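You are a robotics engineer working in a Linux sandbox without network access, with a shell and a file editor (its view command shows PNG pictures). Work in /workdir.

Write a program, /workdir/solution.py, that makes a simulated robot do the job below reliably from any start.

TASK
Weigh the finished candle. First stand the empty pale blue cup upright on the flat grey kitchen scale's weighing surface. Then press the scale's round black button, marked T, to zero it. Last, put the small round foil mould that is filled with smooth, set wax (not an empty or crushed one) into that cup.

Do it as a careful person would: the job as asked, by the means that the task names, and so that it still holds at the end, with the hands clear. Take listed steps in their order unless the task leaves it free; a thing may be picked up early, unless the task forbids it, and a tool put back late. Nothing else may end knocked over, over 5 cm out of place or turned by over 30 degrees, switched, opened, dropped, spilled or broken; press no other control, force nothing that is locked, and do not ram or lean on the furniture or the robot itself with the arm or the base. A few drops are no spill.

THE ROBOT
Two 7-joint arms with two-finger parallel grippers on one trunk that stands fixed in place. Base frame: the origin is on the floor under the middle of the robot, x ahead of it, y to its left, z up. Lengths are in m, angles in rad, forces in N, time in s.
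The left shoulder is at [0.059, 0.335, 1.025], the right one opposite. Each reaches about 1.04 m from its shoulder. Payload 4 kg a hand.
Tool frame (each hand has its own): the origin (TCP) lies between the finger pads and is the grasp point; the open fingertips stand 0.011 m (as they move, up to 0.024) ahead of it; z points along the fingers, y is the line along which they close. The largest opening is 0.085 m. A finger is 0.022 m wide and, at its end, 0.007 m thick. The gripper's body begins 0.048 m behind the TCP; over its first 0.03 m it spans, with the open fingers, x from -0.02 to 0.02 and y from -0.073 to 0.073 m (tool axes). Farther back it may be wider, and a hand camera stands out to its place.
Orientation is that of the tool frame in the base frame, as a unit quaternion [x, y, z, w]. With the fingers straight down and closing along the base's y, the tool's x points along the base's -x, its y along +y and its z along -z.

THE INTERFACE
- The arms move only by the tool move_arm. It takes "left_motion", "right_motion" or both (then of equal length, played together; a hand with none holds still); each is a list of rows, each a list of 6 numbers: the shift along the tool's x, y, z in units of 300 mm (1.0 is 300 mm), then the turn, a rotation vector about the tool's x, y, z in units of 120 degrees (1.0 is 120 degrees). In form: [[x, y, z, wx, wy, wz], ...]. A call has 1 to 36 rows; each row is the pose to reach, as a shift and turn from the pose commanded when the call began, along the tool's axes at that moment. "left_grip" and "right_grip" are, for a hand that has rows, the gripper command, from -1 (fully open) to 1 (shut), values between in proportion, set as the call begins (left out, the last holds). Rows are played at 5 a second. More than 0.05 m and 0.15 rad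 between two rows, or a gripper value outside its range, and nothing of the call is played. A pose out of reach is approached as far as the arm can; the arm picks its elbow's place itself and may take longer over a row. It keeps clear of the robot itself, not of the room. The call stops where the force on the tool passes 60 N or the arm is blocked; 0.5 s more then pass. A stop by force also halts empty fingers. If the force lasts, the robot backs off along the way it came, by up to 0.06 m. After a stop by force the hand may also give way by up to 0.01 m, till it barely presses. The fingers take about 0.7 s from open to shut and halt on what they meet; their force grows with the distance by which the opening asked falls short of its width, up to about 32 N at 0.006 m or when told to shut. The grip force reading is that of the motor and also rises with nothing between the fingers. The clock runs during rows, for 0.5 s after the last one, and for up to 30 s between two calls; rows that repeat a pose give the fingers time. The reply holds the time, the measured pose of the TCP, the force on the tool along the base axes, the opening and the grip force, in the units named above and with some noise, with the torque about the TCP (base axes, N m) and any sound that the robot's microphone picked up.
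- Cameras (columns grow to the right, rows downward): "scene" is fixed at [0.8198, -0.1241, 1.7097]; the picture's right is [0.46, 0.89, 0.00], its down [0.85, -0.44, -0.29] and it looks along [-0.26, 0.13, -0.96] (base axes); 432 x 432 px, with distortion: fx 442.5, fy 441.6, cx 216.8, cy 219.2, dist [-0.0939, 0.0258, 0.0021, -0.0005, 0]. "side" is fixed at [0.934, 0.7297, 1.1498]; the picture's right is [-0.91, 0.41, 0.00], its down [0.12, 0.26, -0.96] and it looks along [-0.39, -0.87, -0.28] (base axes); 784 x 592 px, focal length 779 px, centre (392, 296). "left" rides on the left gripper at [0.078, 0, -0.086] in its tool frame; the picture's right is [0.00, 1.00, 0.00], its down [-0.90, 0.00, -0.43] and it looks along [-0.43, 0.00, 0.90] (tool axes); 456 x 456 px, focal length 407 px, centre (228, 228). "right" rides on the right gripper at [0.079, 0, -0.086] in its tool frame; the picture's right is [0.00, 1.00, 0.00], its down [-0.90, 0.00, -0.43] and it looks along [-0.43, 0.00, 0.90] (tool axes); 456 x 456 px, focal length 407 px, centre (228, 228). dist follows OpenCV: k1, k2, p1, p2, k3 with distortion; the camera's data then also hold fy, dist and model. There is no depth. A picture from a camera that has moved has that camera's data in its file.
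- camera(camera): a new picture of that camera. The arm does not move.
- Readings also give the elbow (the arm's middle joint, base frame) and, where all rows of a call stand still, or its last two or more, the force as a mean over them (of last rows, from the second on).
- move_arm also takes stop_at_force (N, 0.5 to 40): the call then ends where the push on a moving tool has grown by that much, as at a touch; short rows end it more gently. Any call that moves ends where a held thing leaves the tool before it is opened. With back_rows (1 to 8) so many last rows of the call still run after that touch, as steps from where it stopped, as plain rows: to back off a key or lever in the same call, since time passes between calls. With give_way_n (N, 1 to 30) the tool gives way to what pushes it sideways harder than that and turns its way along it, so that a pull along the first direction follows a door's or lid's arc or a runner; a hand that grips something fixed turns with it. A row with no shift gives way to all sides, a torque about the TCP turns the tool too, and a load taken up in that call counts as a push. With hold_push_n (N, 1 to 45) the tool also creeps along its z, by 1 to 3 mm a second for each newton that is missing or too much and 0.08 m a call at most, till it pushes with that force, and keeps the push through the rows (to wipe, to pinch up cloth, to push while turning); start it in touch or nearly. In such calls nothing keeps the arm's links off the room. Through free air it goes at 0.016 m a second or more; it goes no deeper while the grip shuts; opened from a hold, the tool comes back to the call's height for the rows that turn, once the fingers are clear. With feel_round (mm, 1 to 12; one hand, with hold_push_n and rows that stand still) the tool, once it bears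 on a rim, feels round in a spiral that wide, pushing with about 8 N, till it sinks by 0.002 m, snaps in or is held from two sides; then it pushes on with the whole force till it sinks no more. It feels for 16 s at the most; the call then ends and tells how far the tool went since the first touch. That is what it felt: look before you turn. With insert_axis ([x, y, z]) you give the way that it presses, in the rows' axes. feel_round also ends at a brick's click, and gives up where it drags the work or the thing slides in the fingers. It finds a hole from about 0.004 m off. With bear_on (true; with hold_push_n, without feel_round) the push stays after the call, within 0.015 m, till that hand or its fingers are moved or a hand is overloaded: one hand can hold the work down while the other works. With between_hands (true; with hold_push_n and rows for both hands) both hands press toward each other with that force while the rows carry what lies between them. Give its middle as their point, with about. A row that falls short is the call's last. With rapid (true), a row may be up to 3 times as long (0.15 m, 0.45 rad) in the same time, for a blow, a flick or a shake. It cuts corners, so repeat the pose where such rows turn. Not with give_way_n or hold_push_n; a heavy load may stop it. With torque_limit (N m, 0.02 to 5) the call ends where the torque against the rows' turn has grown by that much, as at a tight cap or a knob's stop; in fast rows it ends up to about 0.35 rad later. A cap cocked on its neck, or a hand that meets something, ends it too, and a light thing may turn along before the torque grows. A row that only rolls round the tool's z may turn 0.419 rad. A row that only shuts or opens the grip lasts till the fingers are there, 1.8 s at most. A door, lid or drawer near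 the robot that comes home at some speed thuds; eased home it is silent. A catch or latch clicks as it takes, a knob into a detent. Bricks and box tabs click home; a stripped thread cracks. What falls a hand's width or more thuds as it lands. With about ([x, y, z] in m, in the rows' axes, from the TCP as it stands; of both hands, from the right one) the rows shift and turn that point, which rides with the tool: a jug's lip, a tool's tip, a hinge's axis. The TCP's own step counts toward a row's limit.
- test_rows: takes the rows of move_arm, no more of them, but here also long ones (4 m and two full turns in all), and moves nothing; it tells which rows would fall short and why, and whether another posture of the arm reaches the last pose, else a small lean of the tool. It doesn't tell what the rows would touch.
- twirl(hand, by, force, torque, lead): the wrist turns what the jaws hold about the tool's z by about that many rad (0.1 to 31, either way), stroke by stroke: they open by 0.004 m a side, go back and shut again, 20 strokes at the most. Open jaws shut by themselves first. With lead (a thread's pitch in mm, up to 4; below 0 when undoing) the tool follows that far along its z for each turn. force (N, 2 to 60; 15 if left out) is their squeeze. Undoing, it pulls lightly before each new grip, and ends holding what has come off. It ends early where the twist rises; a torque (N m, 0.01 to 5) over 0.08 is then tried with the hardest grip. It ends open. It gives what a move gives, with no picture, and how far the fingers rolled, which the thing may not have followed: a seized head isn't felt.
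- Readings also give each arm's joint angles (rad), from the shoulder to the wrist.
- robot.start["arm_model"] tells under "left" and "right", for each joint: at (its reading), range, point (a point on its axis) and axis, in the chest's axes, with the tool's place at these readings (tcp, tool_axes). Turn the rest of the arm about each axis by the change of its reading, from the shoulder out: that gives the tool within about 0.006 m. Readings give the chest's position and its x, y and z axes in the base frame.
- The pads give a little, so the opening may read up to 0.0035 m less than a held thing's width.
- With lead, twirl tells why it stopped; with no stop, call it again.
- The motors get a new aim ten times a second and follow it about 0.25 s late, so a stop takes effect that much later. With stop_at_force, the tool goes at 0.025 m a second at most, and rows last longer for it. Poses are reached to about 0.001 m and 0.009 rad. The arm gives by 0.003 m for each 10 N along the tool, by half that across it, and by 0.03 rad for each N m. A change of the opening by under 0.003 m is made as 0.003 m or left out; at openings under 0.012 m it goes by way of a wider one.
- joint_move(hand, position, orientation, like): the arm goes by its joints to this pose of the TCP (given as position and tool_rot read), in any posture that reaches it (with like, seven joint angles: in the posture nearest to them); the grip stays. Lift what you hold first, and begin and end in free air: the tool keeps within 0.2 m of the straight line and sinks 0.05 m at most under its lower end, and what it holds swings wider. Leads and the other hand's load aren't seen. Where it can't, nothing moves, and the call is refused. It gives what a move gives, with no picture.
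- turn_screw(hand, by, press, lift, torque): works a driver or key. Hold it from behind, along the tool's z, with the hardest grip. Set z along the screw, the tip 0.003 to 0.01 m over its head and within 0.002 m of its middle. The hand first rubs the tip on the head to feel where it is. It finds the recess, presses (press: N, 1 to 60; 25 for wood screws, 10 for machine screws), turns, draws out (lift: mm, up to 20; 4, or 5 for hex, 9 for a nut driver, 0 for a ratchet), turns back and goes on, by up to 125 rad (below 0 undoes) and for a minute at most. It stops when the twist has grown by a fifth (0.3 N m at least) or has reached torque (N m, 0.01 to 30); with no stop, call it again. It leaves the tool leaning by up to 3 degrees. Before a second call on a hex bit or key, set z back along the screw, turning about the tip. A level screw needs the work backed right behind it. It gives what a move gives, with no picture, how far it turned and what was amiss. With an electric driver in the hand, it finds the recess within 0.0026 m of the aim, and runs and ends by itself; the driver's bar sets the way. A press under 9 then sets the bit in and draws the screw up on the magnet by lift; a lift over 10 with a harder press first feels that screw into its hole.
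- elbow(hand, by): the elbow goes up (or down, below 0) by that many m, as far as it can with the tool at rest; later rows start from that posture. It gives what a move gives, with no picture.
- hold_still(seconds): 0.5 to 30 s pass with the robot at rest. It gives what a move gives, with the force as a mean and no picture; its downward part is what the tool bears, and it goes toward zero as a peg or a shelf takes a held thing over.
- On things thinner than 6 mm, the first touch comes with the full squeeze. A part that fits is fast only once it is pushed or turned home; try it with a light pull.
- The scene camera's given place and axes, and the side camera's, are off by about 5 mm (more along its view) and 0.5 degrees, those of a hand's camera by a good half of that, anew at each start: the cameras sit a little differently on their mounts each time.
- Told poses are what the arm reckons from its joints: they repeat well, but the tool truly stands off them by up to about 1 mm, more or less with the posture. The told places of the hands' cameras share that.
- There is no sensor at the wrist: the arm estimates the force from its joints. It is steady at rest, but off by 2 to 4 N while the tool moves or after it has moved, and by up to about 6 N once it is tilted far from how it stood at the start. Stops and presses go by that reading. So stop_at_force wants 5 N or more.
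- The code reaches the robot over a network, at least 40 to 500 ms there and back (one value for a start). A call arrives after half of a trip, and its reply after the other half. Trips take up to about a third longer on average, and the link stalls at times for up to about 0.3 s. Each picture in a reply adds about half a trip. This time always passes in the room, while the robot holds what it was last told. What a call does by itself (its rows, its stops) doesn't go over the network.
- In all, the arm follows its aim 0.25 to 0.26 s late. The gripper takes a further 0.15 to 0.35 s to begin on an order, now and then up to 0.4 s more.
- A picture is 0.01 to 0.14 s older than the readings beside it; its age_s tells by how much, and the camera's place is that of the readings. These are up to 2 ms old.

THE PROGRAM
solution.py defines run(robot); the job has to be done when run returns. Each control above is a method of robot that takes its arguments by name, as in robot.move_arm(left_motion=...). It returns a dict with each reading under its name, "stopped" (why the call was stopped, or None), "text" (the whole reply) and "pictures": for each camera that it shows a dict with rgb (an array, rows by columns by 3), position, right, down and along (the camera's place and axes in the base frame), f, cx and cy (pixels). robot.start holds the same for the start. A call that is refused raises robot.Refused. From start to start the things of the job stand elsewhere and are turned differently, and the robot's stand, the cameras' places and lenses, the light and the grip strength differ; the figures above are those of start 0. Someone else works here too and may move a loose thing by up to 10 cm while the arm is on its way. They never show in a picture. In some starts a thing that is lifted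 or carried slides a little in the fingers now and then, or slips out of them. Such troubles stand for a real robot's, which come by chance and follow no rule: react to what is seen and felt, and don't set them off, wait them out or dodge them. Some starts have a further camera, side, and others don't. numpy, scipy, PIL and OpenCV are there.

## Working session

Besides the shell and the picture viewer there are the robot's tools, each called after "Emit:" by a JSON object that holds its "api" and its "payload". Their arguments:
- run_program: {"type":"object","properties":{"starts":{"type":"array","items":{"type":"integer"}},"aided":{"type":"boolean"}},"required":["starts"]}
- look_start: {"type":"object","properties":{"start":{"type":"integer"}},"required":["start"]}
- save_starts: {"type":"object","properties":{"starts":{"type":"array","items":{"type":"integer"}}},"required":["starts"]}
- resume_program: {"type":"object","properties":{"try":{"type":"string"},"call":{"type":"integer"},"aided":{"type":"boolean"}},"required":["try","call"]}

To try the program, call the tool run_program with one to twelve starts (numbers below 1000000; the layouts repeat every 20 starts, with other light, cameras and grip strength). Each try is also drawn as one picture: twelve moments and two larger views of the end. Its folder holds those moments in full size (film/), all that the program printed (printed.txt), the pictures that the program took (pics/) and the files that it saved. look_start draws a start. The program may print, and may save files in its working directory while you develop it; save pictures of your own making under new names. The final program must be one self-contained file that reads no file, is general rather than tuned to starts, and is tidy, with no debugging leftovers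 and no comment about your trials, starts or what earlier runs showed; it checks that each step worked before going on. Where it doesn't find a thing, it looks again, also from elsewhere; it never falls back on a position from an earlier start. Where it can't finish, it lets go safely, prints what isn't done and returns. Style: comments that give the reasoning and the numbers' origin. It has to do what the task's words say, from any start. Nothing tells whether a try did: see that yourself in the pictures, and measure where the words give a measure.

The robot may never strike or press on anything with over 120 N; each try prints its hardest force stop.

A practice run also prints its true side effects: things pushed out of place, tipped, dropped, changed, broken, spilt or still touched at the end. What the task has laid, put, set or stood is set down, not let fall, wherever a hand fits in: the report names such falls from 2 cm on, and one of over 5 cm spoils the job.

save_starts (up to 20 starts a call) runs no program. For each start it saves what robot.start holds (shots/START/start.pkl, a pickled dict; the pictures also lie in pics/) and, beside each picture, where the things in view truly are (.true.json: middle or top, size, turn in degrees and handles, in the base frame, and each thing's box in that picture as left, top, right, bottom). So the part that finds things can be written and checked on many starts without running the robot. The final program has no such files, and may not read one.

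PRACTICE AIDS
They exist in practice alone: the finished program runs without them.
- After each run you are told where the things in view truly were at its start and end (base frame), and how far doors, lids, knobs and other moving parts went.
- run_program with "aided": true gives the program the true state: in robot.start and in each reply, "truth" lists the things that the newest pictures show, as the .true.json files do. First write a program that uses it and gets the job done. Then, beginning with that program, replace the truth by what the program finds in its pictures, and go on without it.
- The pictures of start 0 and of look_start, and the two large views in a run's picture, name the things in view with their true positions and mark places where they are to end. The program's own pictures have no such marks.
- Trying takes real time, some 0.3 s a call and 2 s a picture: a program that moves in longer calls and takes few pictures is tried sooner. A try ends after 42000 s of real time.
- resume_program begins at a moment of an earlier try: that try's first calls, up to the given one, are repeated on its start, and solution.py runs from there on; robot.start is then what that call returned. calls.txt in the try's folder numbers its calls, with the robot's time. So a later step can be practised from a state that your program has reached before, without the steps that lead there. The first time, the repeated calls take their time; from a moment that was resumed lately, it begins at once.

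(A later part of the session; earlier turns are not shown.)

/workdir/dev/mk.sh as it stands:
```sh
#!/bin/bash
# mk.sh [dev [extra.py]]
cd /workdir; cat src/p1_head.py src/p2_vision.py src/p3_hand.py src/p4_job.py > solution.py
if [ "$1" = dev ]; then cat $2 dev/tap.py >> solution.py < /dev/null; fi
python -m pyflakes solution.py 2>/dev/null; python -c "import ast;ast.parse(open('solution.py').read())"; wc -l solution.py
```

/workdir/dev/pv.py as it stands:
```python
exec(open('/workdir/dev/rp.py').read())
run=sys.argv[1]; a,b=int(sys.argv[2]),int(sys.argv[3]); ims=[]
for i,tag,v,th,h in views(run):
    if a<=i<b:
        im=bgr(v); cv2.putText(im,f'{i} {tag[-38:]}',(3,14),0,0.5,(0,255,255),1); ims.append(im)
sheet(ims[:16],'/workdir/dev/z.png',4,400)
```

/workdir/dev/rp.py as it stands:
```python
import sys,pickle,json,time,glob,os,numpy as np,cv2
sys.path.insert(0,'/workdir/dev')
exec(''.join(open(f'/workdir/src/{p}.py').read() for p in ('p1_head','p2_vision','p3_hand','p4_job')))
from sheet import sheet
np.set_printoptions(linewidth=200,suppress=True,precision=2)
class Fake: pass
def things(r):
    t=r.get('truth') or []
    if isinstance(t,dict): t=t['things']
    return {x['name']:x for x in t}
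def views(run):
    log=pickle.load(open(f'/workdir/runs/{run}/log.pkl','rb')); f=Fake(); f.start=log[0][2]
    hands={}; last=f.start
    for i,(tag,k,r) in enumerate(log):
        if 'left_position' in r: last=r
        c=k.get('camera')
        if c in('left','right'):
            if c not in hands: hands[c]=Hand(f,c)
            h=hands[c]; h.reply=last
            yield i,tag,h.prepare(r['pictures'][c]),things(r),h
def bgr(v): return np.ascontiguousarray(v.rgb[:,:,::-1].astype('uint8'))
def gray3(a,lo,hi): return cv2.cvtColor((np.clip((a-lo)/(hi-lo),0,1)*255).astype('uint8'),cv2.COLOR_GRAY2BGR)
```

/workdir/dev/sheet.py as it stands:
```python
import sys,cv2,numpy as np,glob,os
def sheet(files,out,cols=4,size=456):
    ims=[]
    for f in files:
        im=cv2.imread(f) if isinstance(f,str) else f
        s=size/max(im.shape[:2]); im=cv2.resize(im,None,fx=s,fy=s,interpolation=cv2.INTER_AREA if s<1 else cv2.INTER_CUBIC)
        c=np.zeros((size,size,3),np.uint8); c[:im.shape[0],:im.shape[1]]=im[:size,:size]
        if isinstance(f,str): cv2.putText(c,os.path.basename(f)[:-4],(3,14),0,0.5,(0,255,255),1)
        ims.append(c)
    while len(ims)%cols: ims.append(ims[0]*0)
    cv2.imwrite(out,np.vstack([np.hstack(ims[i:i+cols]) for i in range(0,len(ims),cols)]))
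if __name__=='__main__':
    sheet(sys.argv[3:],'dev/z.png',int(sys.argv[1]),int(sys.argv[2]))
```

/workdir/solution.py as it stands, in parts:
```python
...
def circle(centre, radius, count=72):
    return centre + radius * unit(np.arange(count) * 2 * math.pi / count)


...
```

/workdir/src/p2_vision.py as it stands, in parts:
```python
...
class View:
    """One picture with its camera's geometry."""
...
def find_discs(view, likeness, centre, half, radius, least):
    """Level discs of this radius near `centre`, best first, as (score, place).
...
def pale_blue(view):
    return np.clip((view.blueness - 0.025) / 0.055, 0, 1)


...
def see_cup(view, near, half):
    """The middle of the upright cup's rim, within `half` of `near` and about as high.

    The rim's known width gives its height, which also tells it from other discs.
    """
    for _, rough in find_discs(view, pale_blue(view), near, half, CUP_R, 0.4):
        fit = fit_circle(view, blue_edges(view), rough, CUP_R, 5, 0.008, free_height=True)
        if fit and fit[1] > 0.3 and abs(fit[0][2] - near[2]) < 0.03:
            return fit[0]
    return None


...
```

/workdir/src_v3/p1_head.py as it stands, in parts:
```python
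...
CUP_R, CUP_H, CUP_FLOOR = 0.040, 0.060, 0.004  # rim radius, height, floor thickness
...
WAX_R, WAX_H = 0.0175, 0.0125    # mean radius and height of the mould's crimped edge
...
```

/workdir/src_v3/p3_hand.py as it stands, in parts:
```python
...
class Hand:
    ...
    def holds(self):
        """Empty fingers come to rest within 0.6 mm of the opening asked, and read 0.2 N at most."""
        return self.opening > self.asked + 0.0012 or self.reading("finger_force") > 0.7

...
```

Emit:
{"api": "run_program", "payload": {"starts": [115,1079,1048,1007,1062,1032,1004,1040], "aided": true}}

```text
start 115: the program ran to its end; ended at 118 s after 66 calls; force stops 0; side effects: none; picture: runs/030_start115/film.png
truly, at the start (base frame, m): weighing cup middle [0.746, 0.211, 0.794], turned -119.0 degrees; kitchen scale pan top [0.718, -0.1, 0.782], turned -90.0 degrees; kitchen scale tare button middle [0.614, -0.155, 0.783], slid to -0.0 (shut 0.0, open 0.002); wax-filled foil mould middle [0.804, 0.09, 0.771], turned -39.0 degrees; foil mould middle [0.614, 0.345, 0.767], turned 58.0 degrees; foil mould middle [0.691, 0.355, 0.767], turned -81.0 degrees; foil mould middle [0.689, 0.397, 0.767], turned -119.0 degrees; foil mould middle [0.727, 0.414, 0.767], turned 138.0 degrees; foil mould middle [0.672, 0.505, 0.767], turned -69.0 degrees; sponge middle [0.6, -0.33, 0.78]; foil mould middle [0.748, 0.45, 0.767], turned 19.0 degrees; foil mould middle [0.716, 0.491, 0.767], turned 56.0 degrees; tabbed wick middle [0.8, 0.38, 0.765], turned 155.0 degrees; foil mould middle [0.649, 0.551, 0.767], turned 129.0 degrees; steel spoon middle [0.529, 0.577, 0.769], turned -89.0 degrees; tabbed wick middle [0.814, 0.378, 0.767], turned -8.0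 degrees
truly, at the end (base frame, m): weighing cup middle [0.718, -0.1, 0.812], turned -139.0 degrees; kitchen scale pan top [0.718, -0.1, 0.782], turned -90.0 degrees; kitchen scale tare button middle [0.614, -0.155, 0.783], slid to -0.0 (shut 0.0, open 0.002); wax-filled foil mould middle [0.717, -0.102, 0.793], turned -56.0 degrees; steel spoon middle [0.529, 0.577, 0.769], turned -89.0 degrees; sponge middle [0.6, -0.33, 0.78]; hot plate knob middle [0.511, 0.705, 0.792], turned to 0.0 degrees (shut 0.0, open 240.0); foil mould middle [0.614, 0.345, 0.767], turned 58.0 degrees; cooling tray middle [0.62, -0.57, 0.772], turned -94.0 degrees
truly, parts that move: kitchen scale tare button slides from 0 (shut) to 2 (open) mm: -0 at the start, -0 to 2 on the way, -0 at the end; hot plate knob turns from 0 (shut) to 240 (open) degrees: 0 at the start, 0 to 0 on the way, 0 at the end; upper organiser drawer slides from 0 (shut) to 85 (open) mm: 0 at the start, 0 to 0 on the way, 0 at the end; lower organiser drawer slides from 0 (shut) to 85 (open) mm: 0 at the start, 0 to 0 on the way, 0 at the end
 15 t30.1 stand_cup/pick/grip l n3 p[0.7508, 0.2105, 0.8154] F[-0.5, 1.7, -1.1] w0.0764 0.0 ask 0.0730 stopped in row 3 (left hand): the held thing left the tool; the com
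Done.

start 1079: the program ran to its end; ended at 115 s after 68 calls; force stops 0; side effects: none; picture: runs/030_start1079/film.png
truly, at the start (base frame, m): weighing cup middle [0.703, 0.215, 0.794], turned 124.0 degrees; kitchen scale pan top [0.768, -0.05, 0.782], turned -90.0 degrees; kitchen scale tare button middle [0.664, -0.105, 0.783], slid to -0.0 (shut 0.0, open 0.002); wax-filled foil mould middle [0.658, 0.307, 0.771], turned -172.0 degrees; sponge middle [0.65, -0.28, 0.78]; kitchen scale middle [0.75, -0.05, 0.773], turned -90.0 degrees
truly, at the end (base frame, m): weighing cup middle [0.769, -0.051, 0.812], turned 110.0 degrees; kitchen scale pan top [0.768, -0.05, 0.782], turned -90.0 degrees; kitchen scale tare button middle [0.664, -0.105, 0.783], slid to -0.0 (shut 0.0, open 0.002); wax-filled foil mould middle [0.772, -0.054, 0.793], turned 158.0 degrees
truly, parts that move: kitchen scale tare button slides from 0 (shut) to 2 (open) mm: -0 at the start, -0 to 2 on the way, -0 at the end; upper organiser drawer slides from 0 (shut) to 85 (open) mm: 0 at the start, 0 to 0 on the way, 0 at the end; lower organiser drawer slides from 0 (shut) to 85 (open) mm: 0 at the start, 0 to 0 on the way, 0 at the end
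Looking again: the cup has been moved.
Done.

start 1048: the program ran to its end; ended at 110 s after 60 calls; force stops 0; side effects: none; picture: runs/030_start1048/film.png
truly, at the start (base frame, m): weighing cup middle [0.803, 0.312, 0.794], turned 130.0 degrees; kitchen scale pan top [0.768, 0.0, 0.782], turned -90.0 degrees; kitchen scale tare button middle [0.664, -0.055, 0.783], slid to -0.0 (shut 0.0, open 0.002); wax-filled foil mould middle [0.589, 0.165, 0.771], turned 69.0 degrees; sponge middle [0.65, -0.23, 0.78]; foil mould middle [0.664, 0.445, 0.767], turned 58.0 degrees; kitchen scale middle [0.75, 0.0, 0.773], turned -90.0 degrees
truly, at the end (base frame, m): weighing cup middle [0.769, 0.002, 0.812], turned 108.0 degrees; kitchen scale pan top [0.768, 0.0, 0.782], turned -90.0 degrees; kitchen scale tare button middle [0.664, -0.055, 0.783], slid to -0.0 (shut 0.0, open 0.002); wax-filled foil mould middle [0.771, -0.001, 0.793], turned 60.0 degrees
truly, parts that move: kitchen scale tare button slides from 0 (shut) to 2 (open) mm: -0 at the start, -0 to 2 on the way, -0 at the end; upper organiser drawer slides from 0 (shut) to 85 (open) mm: 0 at the start, 0 to 0 on the way, 0 at the end; lower organiser drawer slides from 0 (shut) to 85 (open) mm: 0 at the start, 0 to 0 on the way, 0 at the end
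Done.

start 1007: the program ran to its end; ended at 126 s after 60 calls; force stops 0; side effects: none; picture: runs/030_start1007/film.png
truly, at the start (base frame, m): weighing cup middle [0.627, 0.244, 0.794], turned 3.0 degrees; kitchen scale pan top [0.768, -0.05, 0.782], turned -90.0 degrees; kitchen scale tare button middle [0.664, -0.105, 0.783], slid to -0.0 (shut 0.0, open 0.002); wax-filled foil mould middle [0.777, 0.24, 0.771], turned -157.0 degrees; foil mould middle [0.664, 0.395, 0.767], turned 58.0 degrees; sponge middle [0.65, -0.28, 0.78]; foil mould middle [0.741, 0.405, 0.767], turned -81.0 degrees
truly, at the end (base frame, m): weighing cup middle [0.77, -0.049, 0.812], turned -15.0 degrees; kitchen scale pan top [0.768, -0.05, 0.782], turned -90.0 degrees; kitchen scale tare button middle [0.664, -0.105, 0.783], slid to -0.0 (shut 0.0, open 0.002); wax-filled foil mould middle [0.774, -0.051, 0.793], turned 175.0 degrees; steel spoon middle [0.579, 0.627, 0.769], turned -89.0 degrees
truly, parts that move: kitchen scale tare button slides from 0 (shut) to 2 (open) mm: -0 at the start, -0 to 2 on the way, -0 at the end; upper organiser drawer slides from 0 (shut) to 85 (open) mm: 0 at the start, 0 to 0 on the way, 0 at the end; lower organiser drawer slides from 0 (shut) to 85 (open) mm: 0 at the start, 0 to 0 on the way, 0 at the end
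Done.

start 1062: the program ran to its end; ended at 109 s after 61 calls; force stops 0; side effects: none; picture: runs/030_start1062/film.png
truly, at the start (base frame, m): weighing cup middle [0.783, 0.236, 0.794], turned 92.0 degrees; kitchen scale pan top [0.718, -0.05, 0.782], turned -90.0 degrees; kitchen scale tare button middle [0.614, -0.105, 0.783], slid to -0.0 (shut 0.0, open 0.002); wax-filled foil mould middle [0.543, 0.053, 0.771], turned 123.0 degrees; sponge middle [0.6, -0.28, 0.78]; kitchen scale middle [0.7, -0.05, 0.773], turned -90.0 degrees
truly, at the end (base frame, m): weighing cup middle [0.719, -0.05, 0.812], turned 72.0 degrees; kitchen scale pan top [0.718, -0.05, 0.782], turned -90.0 degrees; kitchen scale tare button middle [0.614, -0.105, 0.783], slid to -0.0 (shut 0.0, open 0.002); wax-filled foil mould middle [0.721, -0.054, 0.793], turned 125.0 degrees; steel spoon middle [0.529, 0.627, 0.769], turned -89.0 degrees; foil mould middle [0.614, 0.395, 0.767], turned 58.0 degrees; cooling tray middle [0.62, -0.52, 0.772], turned -94.0 degrees; sponge middle [0.6, -0.28, 0.78]
truly, parts that move: kitchen scale tare button slides from 0 (shut) to 2 (open) mm: -0 at the start, -0 to 2 on the way, -0 at the end; upper organiser drawer slides from 0 (shut) to 85 (open) mm: 0 at the start, 0 to 0 on the way, 0 at the end; lower organiser drawer slides from 0 (shut) to 85 (open) mm: 0 at the start, 0 to 0 on the way, 0 at the end
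Done.

start 1032: the program ran to its end; ended at 182 s after 82 calls; force stops 0; side effects: none; picture: runs/030_start1032/film.png
truly, at the start (base frame, m): weighing cup middle [0.595, 0.244, 0.794], turned 63.0 degrees; kitchen scale pan top [0.768, -0.05, 0.782], turned -90.0 degrees; kitchen scale tare button middle [0.664, -0.105, 0.783], slid to -0.0 (shut 0.0, open 0.002); wax-filled foil mould middle [0.573, 0.006, 0.771], turned 173.0 degrees; foil mould middle [0.664, 0.395, 0.767], turned 58.0 degrees; sponge middle [0.65, -0.28, 0.78]; foil mould middle [0.741, 0.405, 0.767], turned -81.0 degrees
truly, at the end (base frame, m): weighing cup middle [0.767, -0.05, 0.812], turned 46.0 degrees; kitchen scale pan top [0.768, -0.05, 0.782], turned -90.0 degrees; kitchen scale tare button middle [0.664, -0.105, 0.783], slid to -0.0 (shut 0.0, open 0.002); wax-filled foil mould middle [0.772, -0.053, 0.793], turned 179.0 degrees
truly, parts that move: kitchen scale tare button slides from 0 (shut) to 2 (open) mm: -0 at the start, -0 to 2 on the way, -0 at the end
Looking again: the cup has been moved.
Done.

start 1004: the program ran to its end; ended at 132 s after 66 calls; force stops 0; side effects: none; picture: runs/030_start1004/film.png
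truly, at the start (base frame, m): weighing cup middle [0.627, 0.127, 0.794], turned 1.0 degrees; kitchen scale pan top [0.768, -0.1, 0.782], turned -90.0 degrees; kitchen scale tare button middle [0.664, -0.155, 0.783], slid to -0.0 (shut 0.0, open 0.002); wax-filled foil mould middle [0.717, 0.182, 0.771], turned 155.0 degrees; sponge middle [0.65, -0.33, 0.78]; foil mould middle [0.664, 0.345, 0.767], turned 58.0 degrees; kitchen scale middle [0.75, -0.1, 0.773], turned -90.0 degrees; foil mould middle [0.741, 0.355, 0.767], turned -81.0 degrees; plastic wax scraper middle [0.735, -0.411, 0.771], turned 80.0 degrees; foil mould middle [0.739, 0.397, 0.767], turned -119.0 degrees
truly, at the end (base frame, m): weighing cup middle [0.771, -0.099, 0.812], turned -11.0 degrees; kitchen scale pan top [0.768, -0.1, 0.782], turned -90.0 degrees; kitchen scale tare button middle [0.664, -0.155, 0.783], slid to -0.0 (shut 0.0, open 0.002); wax-filled foil mould middle [0.773, -0.101, 0.793], turned 142.0 degrees; steel spoon middle [0.579, 0.577, 0.769], turned -89.0 degrees
truly, parts that move: kitchen scale tare button slides from 0 (shut) to 2 (open) mm: -0 at the start, -0 to 2 on the way, -0 at the end; upper organiser drawer slides from 0 (shut) to 85 (open) mm: 0 at the start, 0 to 0 on the way, 0 at the end; lower organiser drawer slides from 0 (shut) to 85 (open) mm: 0 at the start, 0 to 0 on the way, 0 at the end
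Done.

start 1040: the program ran to its end; ended at 109 s after 66 calls; force stops 0; side effects: none; picture: runs/030_start1040/film.png
truly, at the start (base frame, m): weighing cup middle [0.806, 0.054, 0.794], turned -39.0 degrees; kitchen scale pan top [0.768, -0.1, 0.782], turned -90.0 degrees; kitchen scale tare button middle [0.664, -0.155, 0.783], slid to -0.0 (shut 0.0, open 0.002); wax-filled foil mould middle [0.728, 0.193, 0.771], turned -158.0 degrees; sponge middle [0.65, -0.33, 0.78]
truly, at the end (base frame, m): weighing cup middle [0.769, -0.1, 0.812], turned -52.0 degrees; kitchen scale pan top [0.768, -0.1, 0.782], turned -90.0 degrees; kitchen scale tare button middle [0.664, -0.155, 0.783], slid to -0.0 (shut 0.0, open 0.002); wax-filled foil mould middle [0.771, -0.101, 0.793], turned 175.0 degrees; steel spoon middle [0.578, 0.578, 0.769], turned -89.0 degrees
truly, parts that move: kitchen scale tare button slides from 0 (shut) to 2 (open) mm: -0 at the start, -0 to 2 on the way, -0 at the end; upper organiser drawer slides from 0 (shut) to 85 (open) mm: 0 at the start, 0 to 0 on the way, 0 at the end; lower organiser drawer slides from 0 (shut) to 85 (open) mm: 0 at the start, 0 to 0 on the way, 0 at the end
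Looking again: the cup has been moved.
Done.
```

```bash
cd /workdir && python dev/pv.py 030_start1079 0 70 && grep -v roughness runs/030_start1032/trace.txt | grep -n "find\|see_mould" | cut -c1-150 | head -50
```

```text
13:  7 t26.4 stand_cup/pick/find/hints/park/go l n26 p[0.3483, 0.4548, 1.1052] F[0.5, -2.0, 0.5] w0.0851 0.1   
14:  8 stand_cup/pick/find/hints/scene camera {'camera': 'scene'} ('weighing', [0.595, 0.244, 0.794], 0) ('wax-fill', [0.573, 0.006, 0.771], 0)
15:  9 t34.0 stand_cup/pick/find/look_from_above/go l n31 p[0.5619, -0.2735, 1.0286] F[0.3, -0.6, 1.1] w0.0851 0.1 ask 0.0850  
16: 10 stand_cup/pick/find/look_from_above/look camera {'camera': 'left'} ('weighing', [0.595, 0.244, 0.794], 0) ('wax-fill', [0.573, 0.006, 0.771], 0
28: 16 t46.7 stand_cup/pick/find/look_from_above/go l n11 p[0.4987, -0.1411, 1.0391] F[2.0, -0.6, 0.7] w0.0851 0.0 ask 0.0850  
29: 17 stand_cup/pick/find/look_from_above/look camera {'camera': 'left'} ('weighing', [0.595, 0.244, 0.794], 0) ('wax-fill', [0.573, 0.006, 0.771], 0
31: 18 t53.3 stand_cup/pick/find/hints/park/go l n26 p[0.3468, 0.4547, 1.106] F[-0.7, -2.4, 0.8] w0.0851 0.0   
32: 19 stand_cup/pick/find/hints/scene camera {'camera': 'scene'} ('weighing', [0.595, 0.244, 0.794], 0) ('wax-fill', [0.573, 0.006, 0.771], 0)
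33: 20 t59.5 stand_cup/pick/find/look_from_above/go l n24 p[0.5553, -0.0783, 1.0275] F[1.5, -1.2, 1.1] w0.0851 0.1 ask 0.0850  
34: 21 stand_cup/pick/find/look_from_above/look camera {'camera': 'left'} ('weighing', [0.595, 0.244, 0.794], 0) ('wax-fill', [0.573, 0.006, 0.771], 0
36: 22 t62.9 stand_cup/pick/find/look_from_above/go l n10 p[0.5585, -0.2752, 1.0325] F[1.1, -1.3, 1.2] w0.0851 0.0 ask 0.0850  
37: 23 stand_cup/pick/find/look_from_above/look camera {'camera': 'left'} ('weighing', [0.595, 0.244, 0.794], 0) ('wax-fill', [0.573, 0.006, 0.771], 0
39: 24 t66.7 stand_cup/pick/find/look_from_above/go l n12 p[0.7328, -0.0836, 1.0313] F[1.3, -0.6, -0.6] w0.0851 0.1 ask 0.0850  
40: 25 stand_cup/pick/find/look_from_above/look camera {'camera': 'left'} ('weighing', [0.595, 0.244, 0.794], 0) ('wax-fill', [0.573, 0.006, 0.771], 0
42: 26 t70.7 stand_cup/pick/find/look_from_above/go l n13 p[0.5513, 0.1138, 1.0323] F[1.9, -1.7, -0.6] w0.0851 0.0 ask 0.0850  
43: 27 stand_cup/pick/find/look_from_above/look camera {'camera': 'left'} ('weighing', [0.595, 0.244, 0.794], 0) ('wax-fill', [0.573, 0.006, 0.771], 0
88: 57 t129.3 put_mould/pick/find/hints/park/go l n25 p[0.3496, 0.4562, 1.1065] F[1.3, -1.8, 1.3] w0.0848 0.0   
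89: 58 put_mould/pick/find/hints/scene camera {'camera': 'scene'} ('weighing', [0.767, -0.05, 0.812], 0) ('wax-fill', [0.573, 0.006, 0.771], 0)
90: 59 t136.8 put_mould/pick/find/look_from_above/go l n31 p[0.5596, -0.2751, 0.9845] F[1.2, 0.2, 0.3] w0.0848 0.1 ask 0.0850  
91: 60 put_mould/pick/find/look_from_above/look camera {'camera': 'left'} ('weighing', [0.767, -0.05, 0.812], 0) ('wax-fill', [0.573, 0.006, 0.771], 0
92:       see_mould None
93: 61 t140.2 put_mould/pick/find/look_from_above/go l n10 p[0.5555, -0.0792, 0.986] F[0.7, -1.3, 1.0] w0.0848 0.1 ask 0.0850  
94: 62 put_mould/pick/find/look_from_above/look camera {'camera': 'left'} ('weighing', [0.767, -0.05, 0.812], 0) ('wax-fill', [0.573, 0.006, 0.771], 0
95:       see_mould [0.5748 0.0064 0.7762]
98:       see_mould [0.5747 0.007  0.7762]
101:       see_mould [0.5743 0.0072 0.7762]
104:       see_mould [0.5742 0.0073 0.7762]
```

View /workdir/dev/z.png

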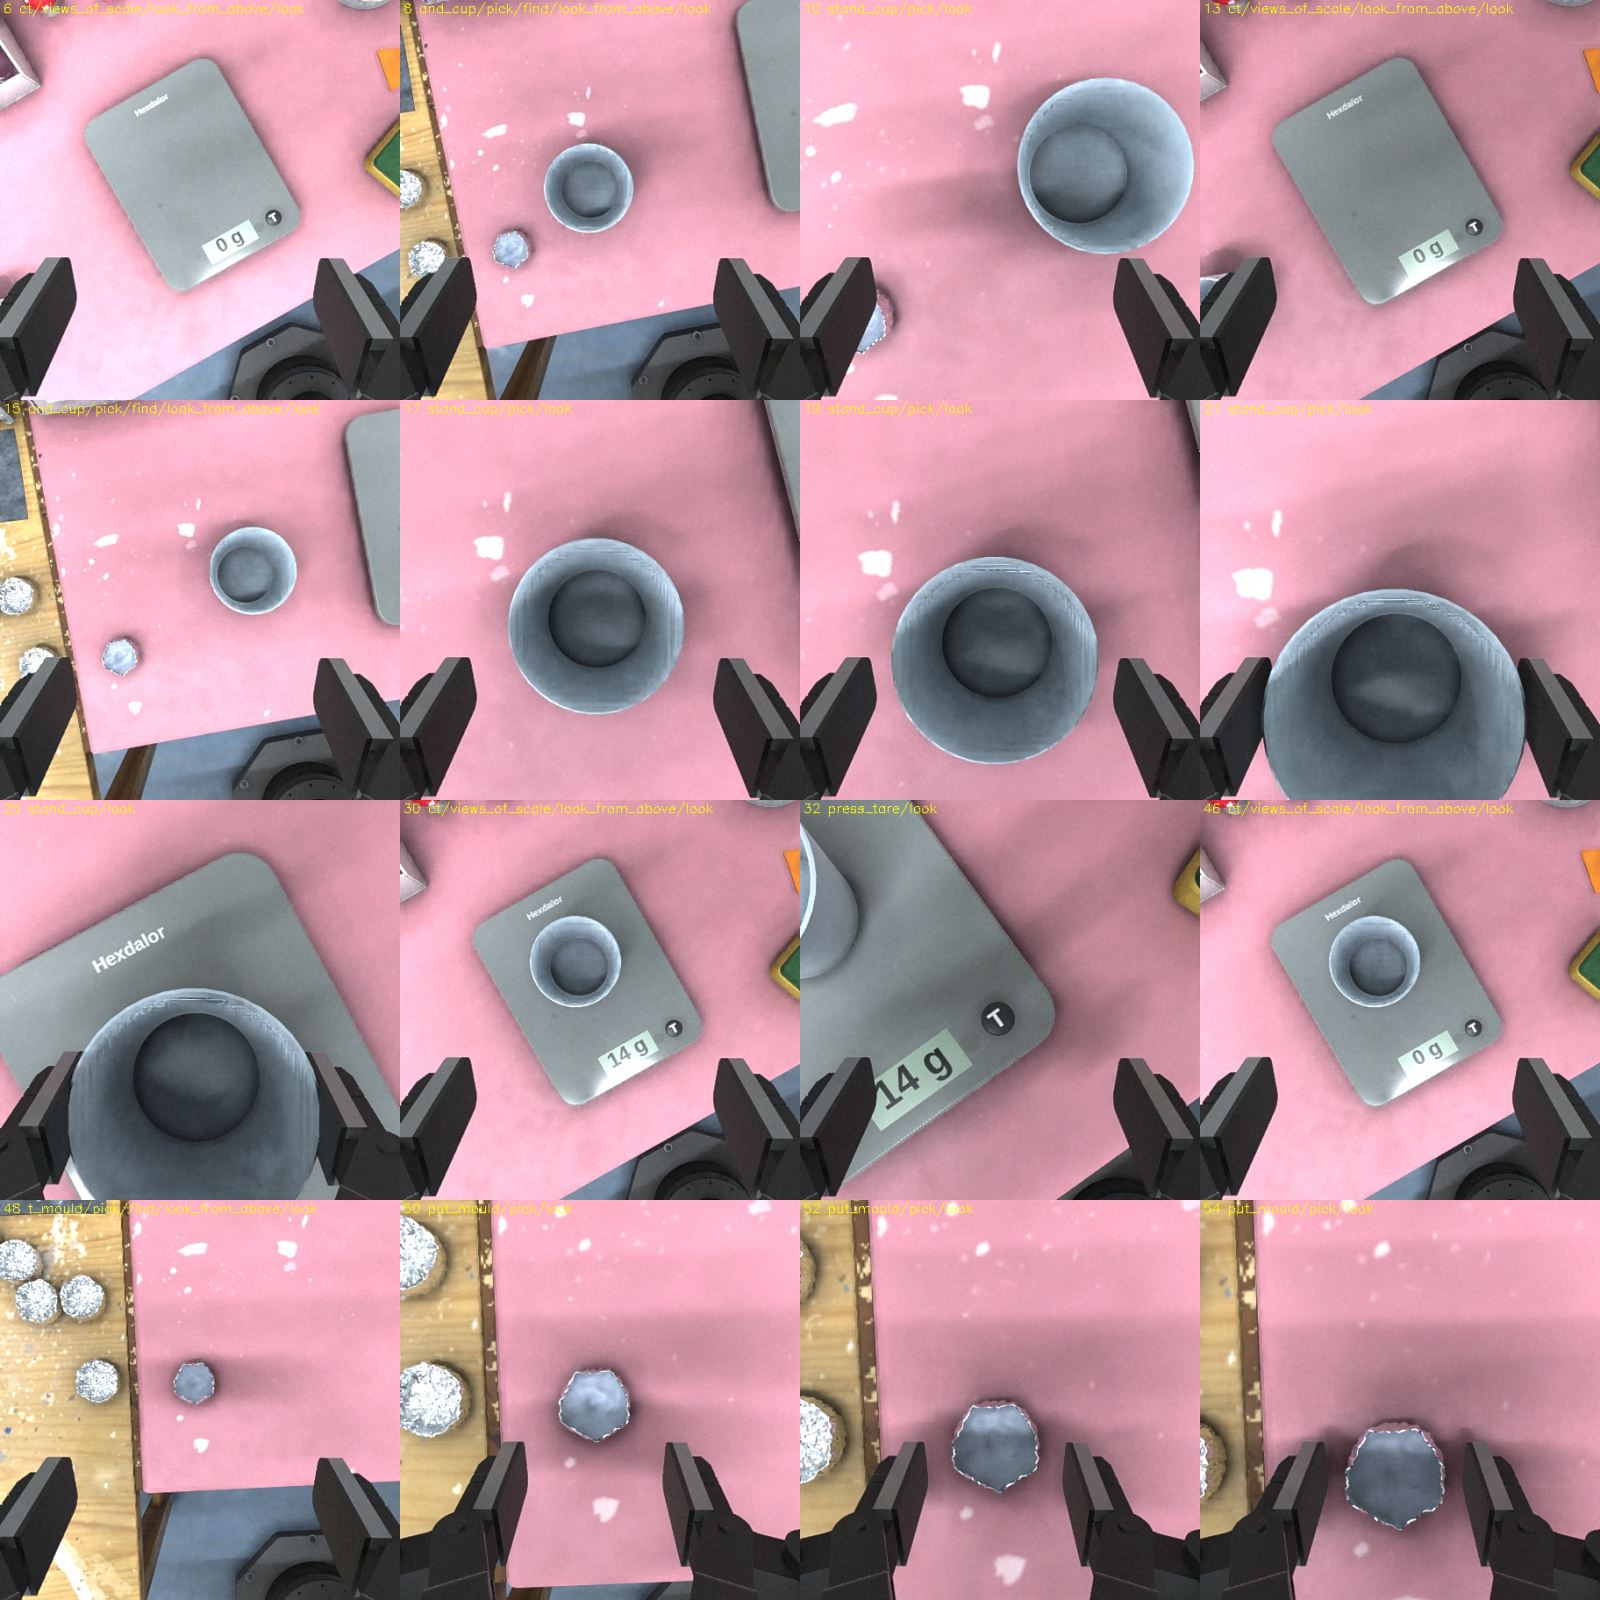

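```bash
cd /workdir && grep -v roughness runs/030_start1032/trace.txt | sed -n 13,48p | cut -c1-150; python - <<'EOF'
import sys; sys.argv=['x']
exec(open('/workdir/dev/rp.py').read())
log=pickle.load(open('runs/030_start1032/log.pkl','rb'))
v=View(log[3][2]['pictures']['scene']); ims=[bgr(v),gray3(pale_blue(v),0,1)]
print(find_discs(v,pale_blue(v),np.array([0.75,-0.05,0.82]),0.5,CUP_R,0.2))
print(find_discs(v,pale_blue(v),np.array([0.75,-0.05,0.775]),0.5,WAX_R,0.2))
for i,tag,v,th,h in views('030_start1032'):
    if i in(10,12,27): ims+=[bgr(v),gray3(pale_blue(v),0,1)]
sheet([cv2.resize(x,(400,400)) for x in ims],'/workdir/dev/z.png',4,400)
EOF
```

```text
  7 t26.4 stand_cup/pick/find/hints/park/go l n26 p[0.3483, 0.4548, 1.1052] F[0.5, -2.0, 0.5] w0.0851 0.1   
  8 stand_cup/pick/find/hints/scene camera {'camera': 'scene'} ('weighing', [0.595, 0.244, 0.794], 0) ('wax-fill', [0.573, 0.006, 0.771], 0)
  9 t34.0 stand_cup/pick/find/look_from_above/go l n31 p[0.5619, -0.2735, 1.0286] F[0.3, -0.6, 1.1] w0.0851 0.1 ask 0.0850  
 10 stand_cup/pick/find/look_from_above/look camera {'camera': 'left'} ('weighing', [0.595, 0.244, 0.794], 0) ('wax-fill', [0.573, 0.006, 0.771], 0)
       see_cup [ 0.5209 -0.1649  0.8313]
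 11 t37.5 stand_cup/pick/go l n10 p[0.5079, -0.1492, 0.8761] F[0.8, -2.1, 1.0] w0.0851 0.0 ask 0.0850  
 12 stand_cup/pick/look camera {'camera': 'left'} ('weighing', [0.595, 0.244, 0.794], 0) ('wax-fill', [0.573, 0.006, 0.771], 0)
       see_cup None
Looking again: the cup has been moved.
 13 t39.6 let_go/rise l n4 p[0.5027, -0.1433, 0.8928] F[1.2, -1.3, 0.3] w0.0851 0.1   
 14 t43.1 inspect/views_of_scale/look_from_above/go l n13 p[0.7034, -0.0341, 1.0398] F[0.7, 0.3, -0.8] w0.0851 0.2 ask 0.0850  
 15 inspect/views_of_scale/look_from_above/look camera {'camera': 'left'} ('weighing', [0.595, 0.244, 0.794], 0) ('wax-fill', [0.573, 0.006, 0.771], 0
       see_button [ 0.6661 -0.105   0.7837]
       see_scale (array([ 0.7518, -0.0504,  0.7807]), np.float64(0.005))
       see_cup None
 16 t46.7 stand_cup/pick/find/look_from_above/go l n11 p[0.4987, -0.1411, 1.0391] F[2.0, -0.6, 0.7] w0.0851 0.0 ask 0.0850  
 17 stand_cup/pick/find/look_from_above/look camera {'camera': 'left'} ('weighing', [0.595, 0.244, 0.794], 0) ('wax-fill', [0.573, 0.006, 0.771], 0)
       see_cup None
 18 t53.3 stand_cup/pick/find/hints/park/go l n26 p[0.3468, 0.4547, 1.106] F[-0.7, -2.4, 0.8] w0.0851 0.0   
 19 stand_cup/pick/find/hints/scene camera {'camera': 'scene'} ('weighing', [0.595, 0.244, 0.794], 0) ('wax-fill', [0.573, 0.006, 0.771], 0)
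 20 t59.5 stand_cup/pick/find/look_from_above/go l n24 p[0.5553, -0.0783, 1.0275] F[1.5, -1.2, 1.1] w0.0851 0.1 ask 0.0850  
 21 stand_cup/pick/find/look_from_above/look camera {'camera': 'left'} ('weighing', [0.595, 0.244, 0.794], 0) ('wax-fill', [0.573, 0.006, 0.771], 0)
       see_cup None
 22 t62.9 stand_cup/pick/find/look_from_above/go l n10 p[0.5585, -0.2752, 1.0325] F[1.1, -1.3, 1.2] w0.0851 0.0 ask 0.0850  
 23 stand_cup/pick/find/look_from_above/look camera {'camera': 'left'} ('weighing', [0.595, 0.244, 0.794], 0) ('wax-fill', [0.573, 0.006, 0.771], 0)
       see_cup None
 24 t66.7 stand_cup/pick/find/look_from_above/go l n12 p[0.7328, -0.0836, 1.0313] F[1.3, -0.6, -0.6] w0.0851 0.1 ask 0.0850  
 25 stand_cup/pick/find/look_from_above/look camera {'camera': 'left'} ('weighing', [0.595, 0.244, 0.794], 0) ('wax-fill', [0.573, 0.006, 0.771], 0)
       see_cup None
 26 t70.7 stand_cup/pick/find/look_from_above/go l n13 p[0.5513, 0.1138, 1.0323] F[1.9, -1.7, -0.6] w0.0851 0.0 ask 0.0850  
 27 stand_cup/pick/find/look_from_above/look camera {'camera': 'left'} ('weighing', [0.595, 0.244, 0.794], 0) ('wax-fill', [0.573, 0.006, 0.771], 0)
       see_cup [0.5959 0.2433 0.8244]
 28 t74.1 stand_cup/pick/go l n10 p[0.575, 0.2473, 0.8698] F[1.3, -1.4, 0.4] w0.0851 0.1 ask 0.0850  
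 29 stand_cup/pick/look camera {'camera': 'left'} ('weighing', [0.595, 0.244, 0.794], 0) ('wax-fill', [0.573, 0.006, 0.771], 0)
       see_cup [0.5966 0.2451 0.8238]
 30 t76.5 stand_cup/pick/go l n5 p[0.5874, 0.2465, 0.8442] F[1.5, -2.1, 0.5] w0.0851 0.0 ask 0.0850  
[(np.float32(0.7077277), array([0.87, 0.39, 0.82])), (np.float32(0.57242256), array([0.53, 0.31, 0.82])), (np.float32(0.49376693), array([0.6 , 0.23, 0.82])), (np.float32(0.4312367), array([0.87, 0.44, 0.82])), (np.float32(0.3966516), array([0.26, 0.38, 0.82])), (np.float32(0.36166716), array([0.25, 0.15, 0.82]))]
[(np.float32(0.5246758), array([0.5 , 0.33, 0.78])), (np.float32(0.48290858), array([0.85, 0.39, 0.78])), (np.float32(0.46360648), array([0.85, 0.45, 0.78])), (np.float32(0.44571182), array([0.91, 0.38, 0.78])), (np.float32(0.44292066), array([0.61, 0.26, 0.78])), (np.float32(0.43588254), array([0.54, 0.3 , 0.78]))]
```

View /workdir/dev/z.png

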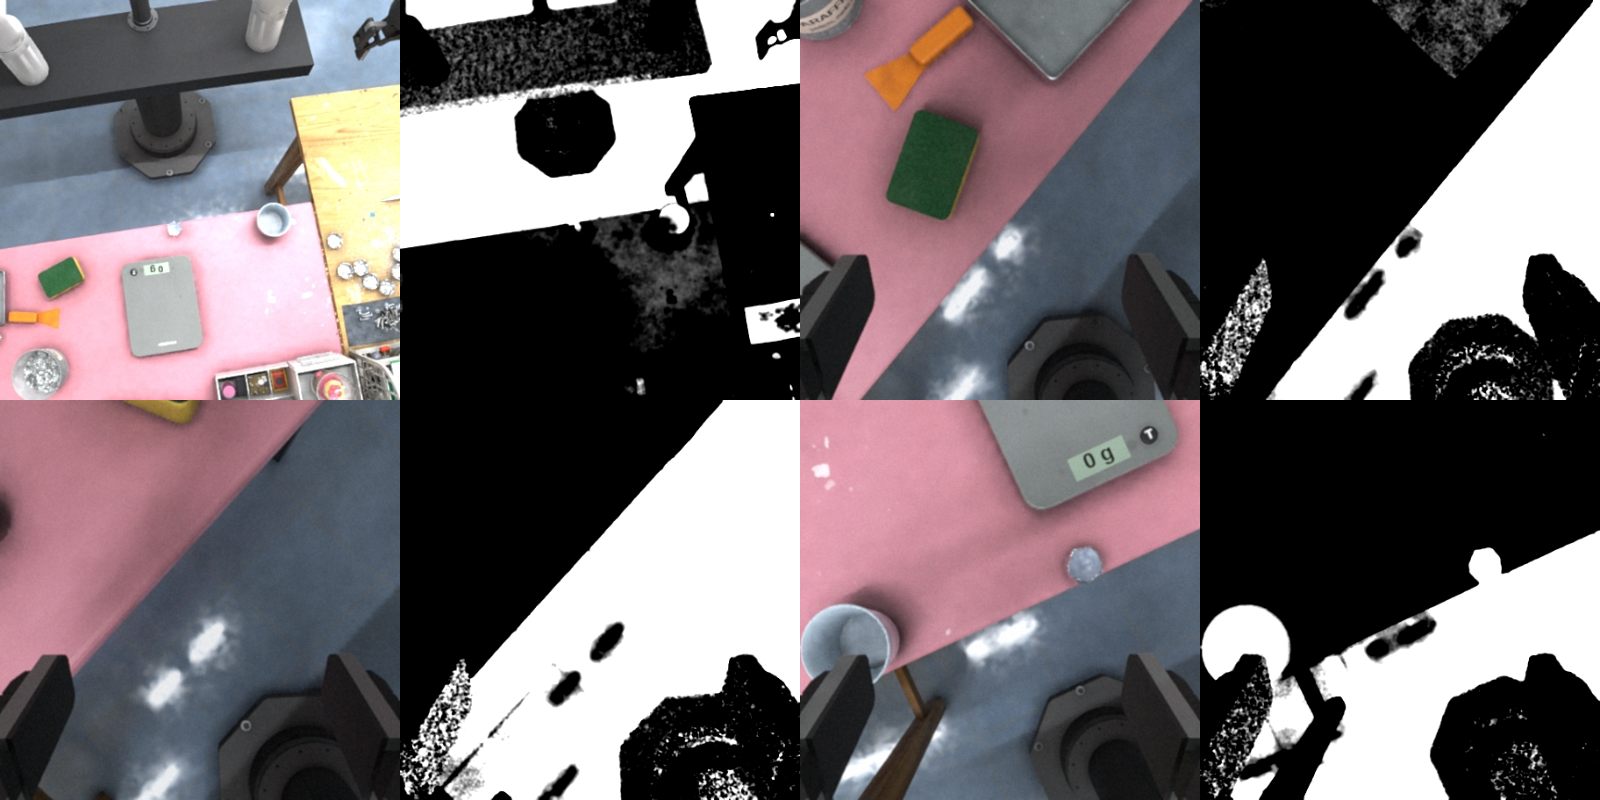

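```bash
cd /workdir && cat dev/slide.py; for r in 021_start108 025_start113; do grep -v "roughness" runs/$r/trace.txt | grep -A6 -B2 "left the tool" | cut -c1-200 | head -12; done; python dev/slide.py runs/021_* runs/025_* runs/030_* 2>&1 | tail -80
```

```text
exec(open('/workdir/dev/rp.py').read())
for run in sys.argv[1:]:
    run=os.path.basename(run.rstrip('/'))
    log=pickle.load(open(f'/workdir/runs/{run}/log.pkl','rb')); out=run
    for i,(tag,k,r) in enumerate(log):
        if 'left_position' not in r or i==0: continue
        h='right' if 'right_motion' in k else 'left'
        if tag.endswith('pick/grip') or 'carry' in tag:
            n='weighing cup' if 'stand_cup' in tag else 'wax-filled foil mould'; t=things(r).get(n)
            if not t: continue
            rel=(np.array(t['centre'])-r[h+'_position'])@Rotation.from_quat(r[h+'_tool_rot']).as_matrix()*1000
            if tag.endswith('pick/grip'): r0=rel; out+=f"\n   {n[:3]} {i} f{r[h+'_finger_force']} {rel.round(0)}:"
            elif np.linalg.norm(rel-r0)>1.8 or t['tilt']>2: out+=f" [{i} d{(rel-r0).round(0)} t{t['tilt']} f{r[h+'_finger_force']}]"; r0=rel
            else: out+=' .'
    print(out)
 15 t33.4 stand_cup/pick/grip l n3 p[0.8083, 0.3106, 0.8172] F[0.1, -0.9, 4.1] w0.0756 5.7 ask 0.0730  
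 16 t35.8 stand_cup/carry/go l n8 p[0.808, 0.3114, 0.8502] F[0.1, -1.4, 0.3] w0.0756 5.8   
 17 t38.9 stand_cup/carry/go l n21 p[0.7833, 0.0957, 0.8516] F[0.1, -0.2, 0.4] w0.0725 0.0  stopped in row 12 (left hand): the held thing left the tool; the commanded pose is now the measured one 
Looking again: the move was stopped: stopped in row 12 (left hand): the held thing left the tool; the commanded pose is now the measured one.
 18 t41.1 let_go l n7 p[0.7639, 0.1016, 0.8944] F[0.4, -1.1, 0.4] w0.0725 0.1   
 19 t43.8 inspect/views_of_scale/look_from_above/go l n9 p[0.7018, 0.013, 1.0399] F[0.9, 0.2, 1.2] w0.0853 0.1 ask 0.0850  
 20 inspect/views_of_scale/look_from_above/look camera {'camera': 'left'} ('weighing', [0.796, 0.163, 0.794], 0) ('wax-fill', [0.589, 0.165, 0.771], 0)
       see_button [ 0.6649 -0.0557  0.7839]
       see_scale (array([ 0.7507, -0.001 ,  0.7809]), np.float64(0.003))
       see_cup None
 15 t29.3 stand_cup/pick/grip l n3 p[0.696, 0.2127, 0.8155] F[1.1, -0.7, 1.2] w0.0764 10.4 ask 0.0730  
 16 t31.5 stand_cup/carry/go l n8 p[0.6966, 0.2124, 0.8482] F[1.2, -1.0, -1.9] w0.0764 10.0   
 17 t34.0 stand_cup/carry/go l n19 p[0.7118, 0.0512, 0.8481] F[1.1, -0.7, -1.1] w0.0728 0.0  stopped in row 10 (left hand): the held thing left the tool; the commanded pose is now the measured one 
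Looking again: the move was stopped: stopped in row 10 (left hand): the held thing left the tool; the commanded pose is now the measured one.
 18 t36.2 let_go l n8 p[0.6926, 0.0594, 0.8938] F[2.2, -1.8, -1.8] w0.0728 0.0   
 19 t38.6 inspect/views_of_scale/look_from_above/go l n9 p[0.6523, -0.0346, 1.0388] F[2.6, -0.9, -0.8] w0.0852 0.1 ask 0.0850  
 20 inspect/views_of_scale/look_from_above/look camera {'camera': 'left'} ('weighing', [0.7, 0.097, 0.794], 0) ('wax-fill', [0.542, 0.196, 0.771], 0)
       see_button [ 0.615  -0.1052  0.7832]
       see_scale (array([ 0.701 , -0.0508,  0.7802]), np.float64(-0.0))
       see_cup None
   wax 46 f19.9 [-4.  1. 19.]: . . . . .
021_start107
   wei 22 f3.8 [-13.  -0.  17.]: . .
   wax 53 f3.5 [-4. -0. 19.]: . . . . .
021_start108
   wei 15 f5.7 [-15.  -0.  19.]: . [17 d[-17. -68.  30.] t0 f0.0]
   wei 29 f9.2 [-14.  -1.  18.]: . .
   wax 60 f18.5 [-6. -0. 19.]: . . . . . .
021_start109
   wei 15 f8.9 [-14.   0.  18.]: . .
   wax 46 f17.3 [-4.  0. 20.]: . . . . .
021_start110
   wei 15 f5.3 [-13.   0.  18.]: . .
   wax 46 f17.0 [-4. -1. 20.]: . . . . . . .
021_start111
   wei 15 f10.7 [-13.  -0.  17.]: . .
   wax 46 f17.8 [-4. -0. 19.]: . . . . .
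025_start0
   wei 22 f7.8 [-15.   1.  19.]: . .
   wax 53 f17.4 [-5.  1. 20.]: . . . . . .
025_start112
   wei 15 f7.2 [-13.   0.  16.]: [16 d[-0. -1. -0.] t3 f5.8] [17 d[-0. -1.  0.] t3 f6.6]
   wax 46 f17.5 [-4.  0. 19.]: . . . . . .
025_start113
   wei 15 f10.4 [-14.  -0.  17.]: . [17 d[-35. -37.  20.] t0 f0.0]
   wei 29 f6.1 [-13.  -1.  18.]: . [31 d[-1. -1. -1.] t4 f5.4]
   wax 60 f18.5 [-6.  0. 19.]: . . . . .
025_start114
   wei 15 f9.1 [-13.   1.  18.]: . .
   wax 47 f19.6 [-4. -0. 19.]: . . . [51 d[ 1.  1. -3.] t0 f19.4] .
025_start115
   wei 15 f0.1 [-12.   0.  16.]:
   wei 16 f6.1 [-12.   0.  17.]: . .
025_start116
   wei 15 f9.7 [-14.  -1.  17.]: . .
   wax 47 f18.5 [-3. -0. 19.]: . . . . . .
025_start118
   wei 15 f9.6 [-13.  -0.  18.]: . .
   wax 46 f17.6 [-4. -0. 20.]: . . . . .
025_start119
   wei 15 f4.4 [-13.   0.  17.]: . .
   wax 48 f3.4 [-3.  0. 18.]: [49 d[-15.  -1.  32.] t0 f0.1]
   wax 63 f3.7 [-4. -0. 18.]: . . . . .
025_start12
   wei 15 f5.7 [-15.   0.  17.]: . .
   wax 46 f17.7 [-4.  0. 19.]: . . . . .
025_start17
   wei 15 f11.4 [-13.   1.  18.]: . .
   wax 47 f17.5 [-5.  0. 19.]: . . . . . . .
025_start4
   wei 15 f10.9 [-13.  -0.  18.]: . .
   wax 46 f17.0 [-5. -1. 19.]: . . . . .
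025_start6
   wei 15 f12.7 [-14.  -0.  19.]: . .
   wax 48 f17.4 [-5.  0. 20.]: . . . . . .
030_start1004
   wei 15 f7.2 [-13.   1.  17.]: . .
   wax 53 f17.6 [-5.  0. 18.]: . . . . .
030_start1007
   wei 15 f6.3 [-13.   1.  18.]: . .
   wax 46 f17.7 [-4.  1. 19.]: . . . . . .
030_start1032
   wei 34 f6.1 [-14.   2.  18.]: . [36 d[-1. -0.  1.] t3 f4.6]
   wax 69 f18.8 [-5.  2. 19.]: . . . . .
030_start1040
   wei 22 f8.0 [-13.  -0.  19.]: . .
   wax 53 f18.5 [-5. -0. 20.]: . . . [57 d[ 2. -0. -6.] t1 f17.2] .
030_start1048
   wei 15 f6.8 [-12.   0.  17.]: . .
   wax 46 f17.9 [-4. -0. 18.]: . . . . . .
030_start1062
   wei 15 f8.0 [-12.   1.  18.]: . .
   wax 46 f21.3 [-5.  0. 19.]: . . . . . . .
030_start1079
   wei 22 f6.0 [-13.  -0.  19.]: . .
   wax 55 f17.6 [-4. -0. 20.]: . . . . .
030_start115
   wei 15 f0.0 [-13.   0.  18.]:
   wei 16 f6.3 [-12.   0.  18.]: . .
   wax 47 f17.5 [-5. -0. 20.]: . . . . .
```

```bash
cd /workdir && python - <<'EOF'
p='src/p3_hand.py'; s=open(p).read()
s=s.replace('"""Empty fingers come to rest within 0.6 mm of the opening asked, and read 0.2 N at most."""','"""Empty fingers come to rest under 1 mm wider than asked, and then read 0.2 N at most."""')
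open(p,'w').write(s)
p='src/p2_vision.py'; s=open(p).read()
s=s.replace('''    The rim's known width gives its height, which also tells it from other discs.
    """
''','''    The rim's known width gives its height, which also tells it from other discs.
    If the cup leans on the scale's edge, only a third of its rim fits a level circle.
    """
''')
open(p,'w').write(s)
import glob
for p in sorted(glob.glob('src/p*.py')):
    s=open(p).read().strip('\n')+('\n' if 'p4' in p else '\n\n\n'); open(p,'w').write(s)
EOF
dev/mk.sh; awk 'length>115{print FILENAME": "FNR": "length}' solution.py; python -m pycodestyle --max-line-length=120 solution.py 2>&1 | head; python - <<'EOF'
import re
s=open('/workdir/solution.py').read()
for n in set(re.findall(r'\b[A-Z][A-Z_]{2,}\b',s))|set(re.findall(r'def (\w+)',s)):
    if len(re.findall(r'\b'+n+r'\b',s))<2: print('unused',n)
EOF
dev/mk.sh dev
```

```text
1082 solution.py
solution.py: 703: 116
python3.13: No module named pycodestyle
unused RETR_CCOMP
unused INTER_LINEAR
unused BORDER_CONSTANT
unused run
1126 solution.py
```

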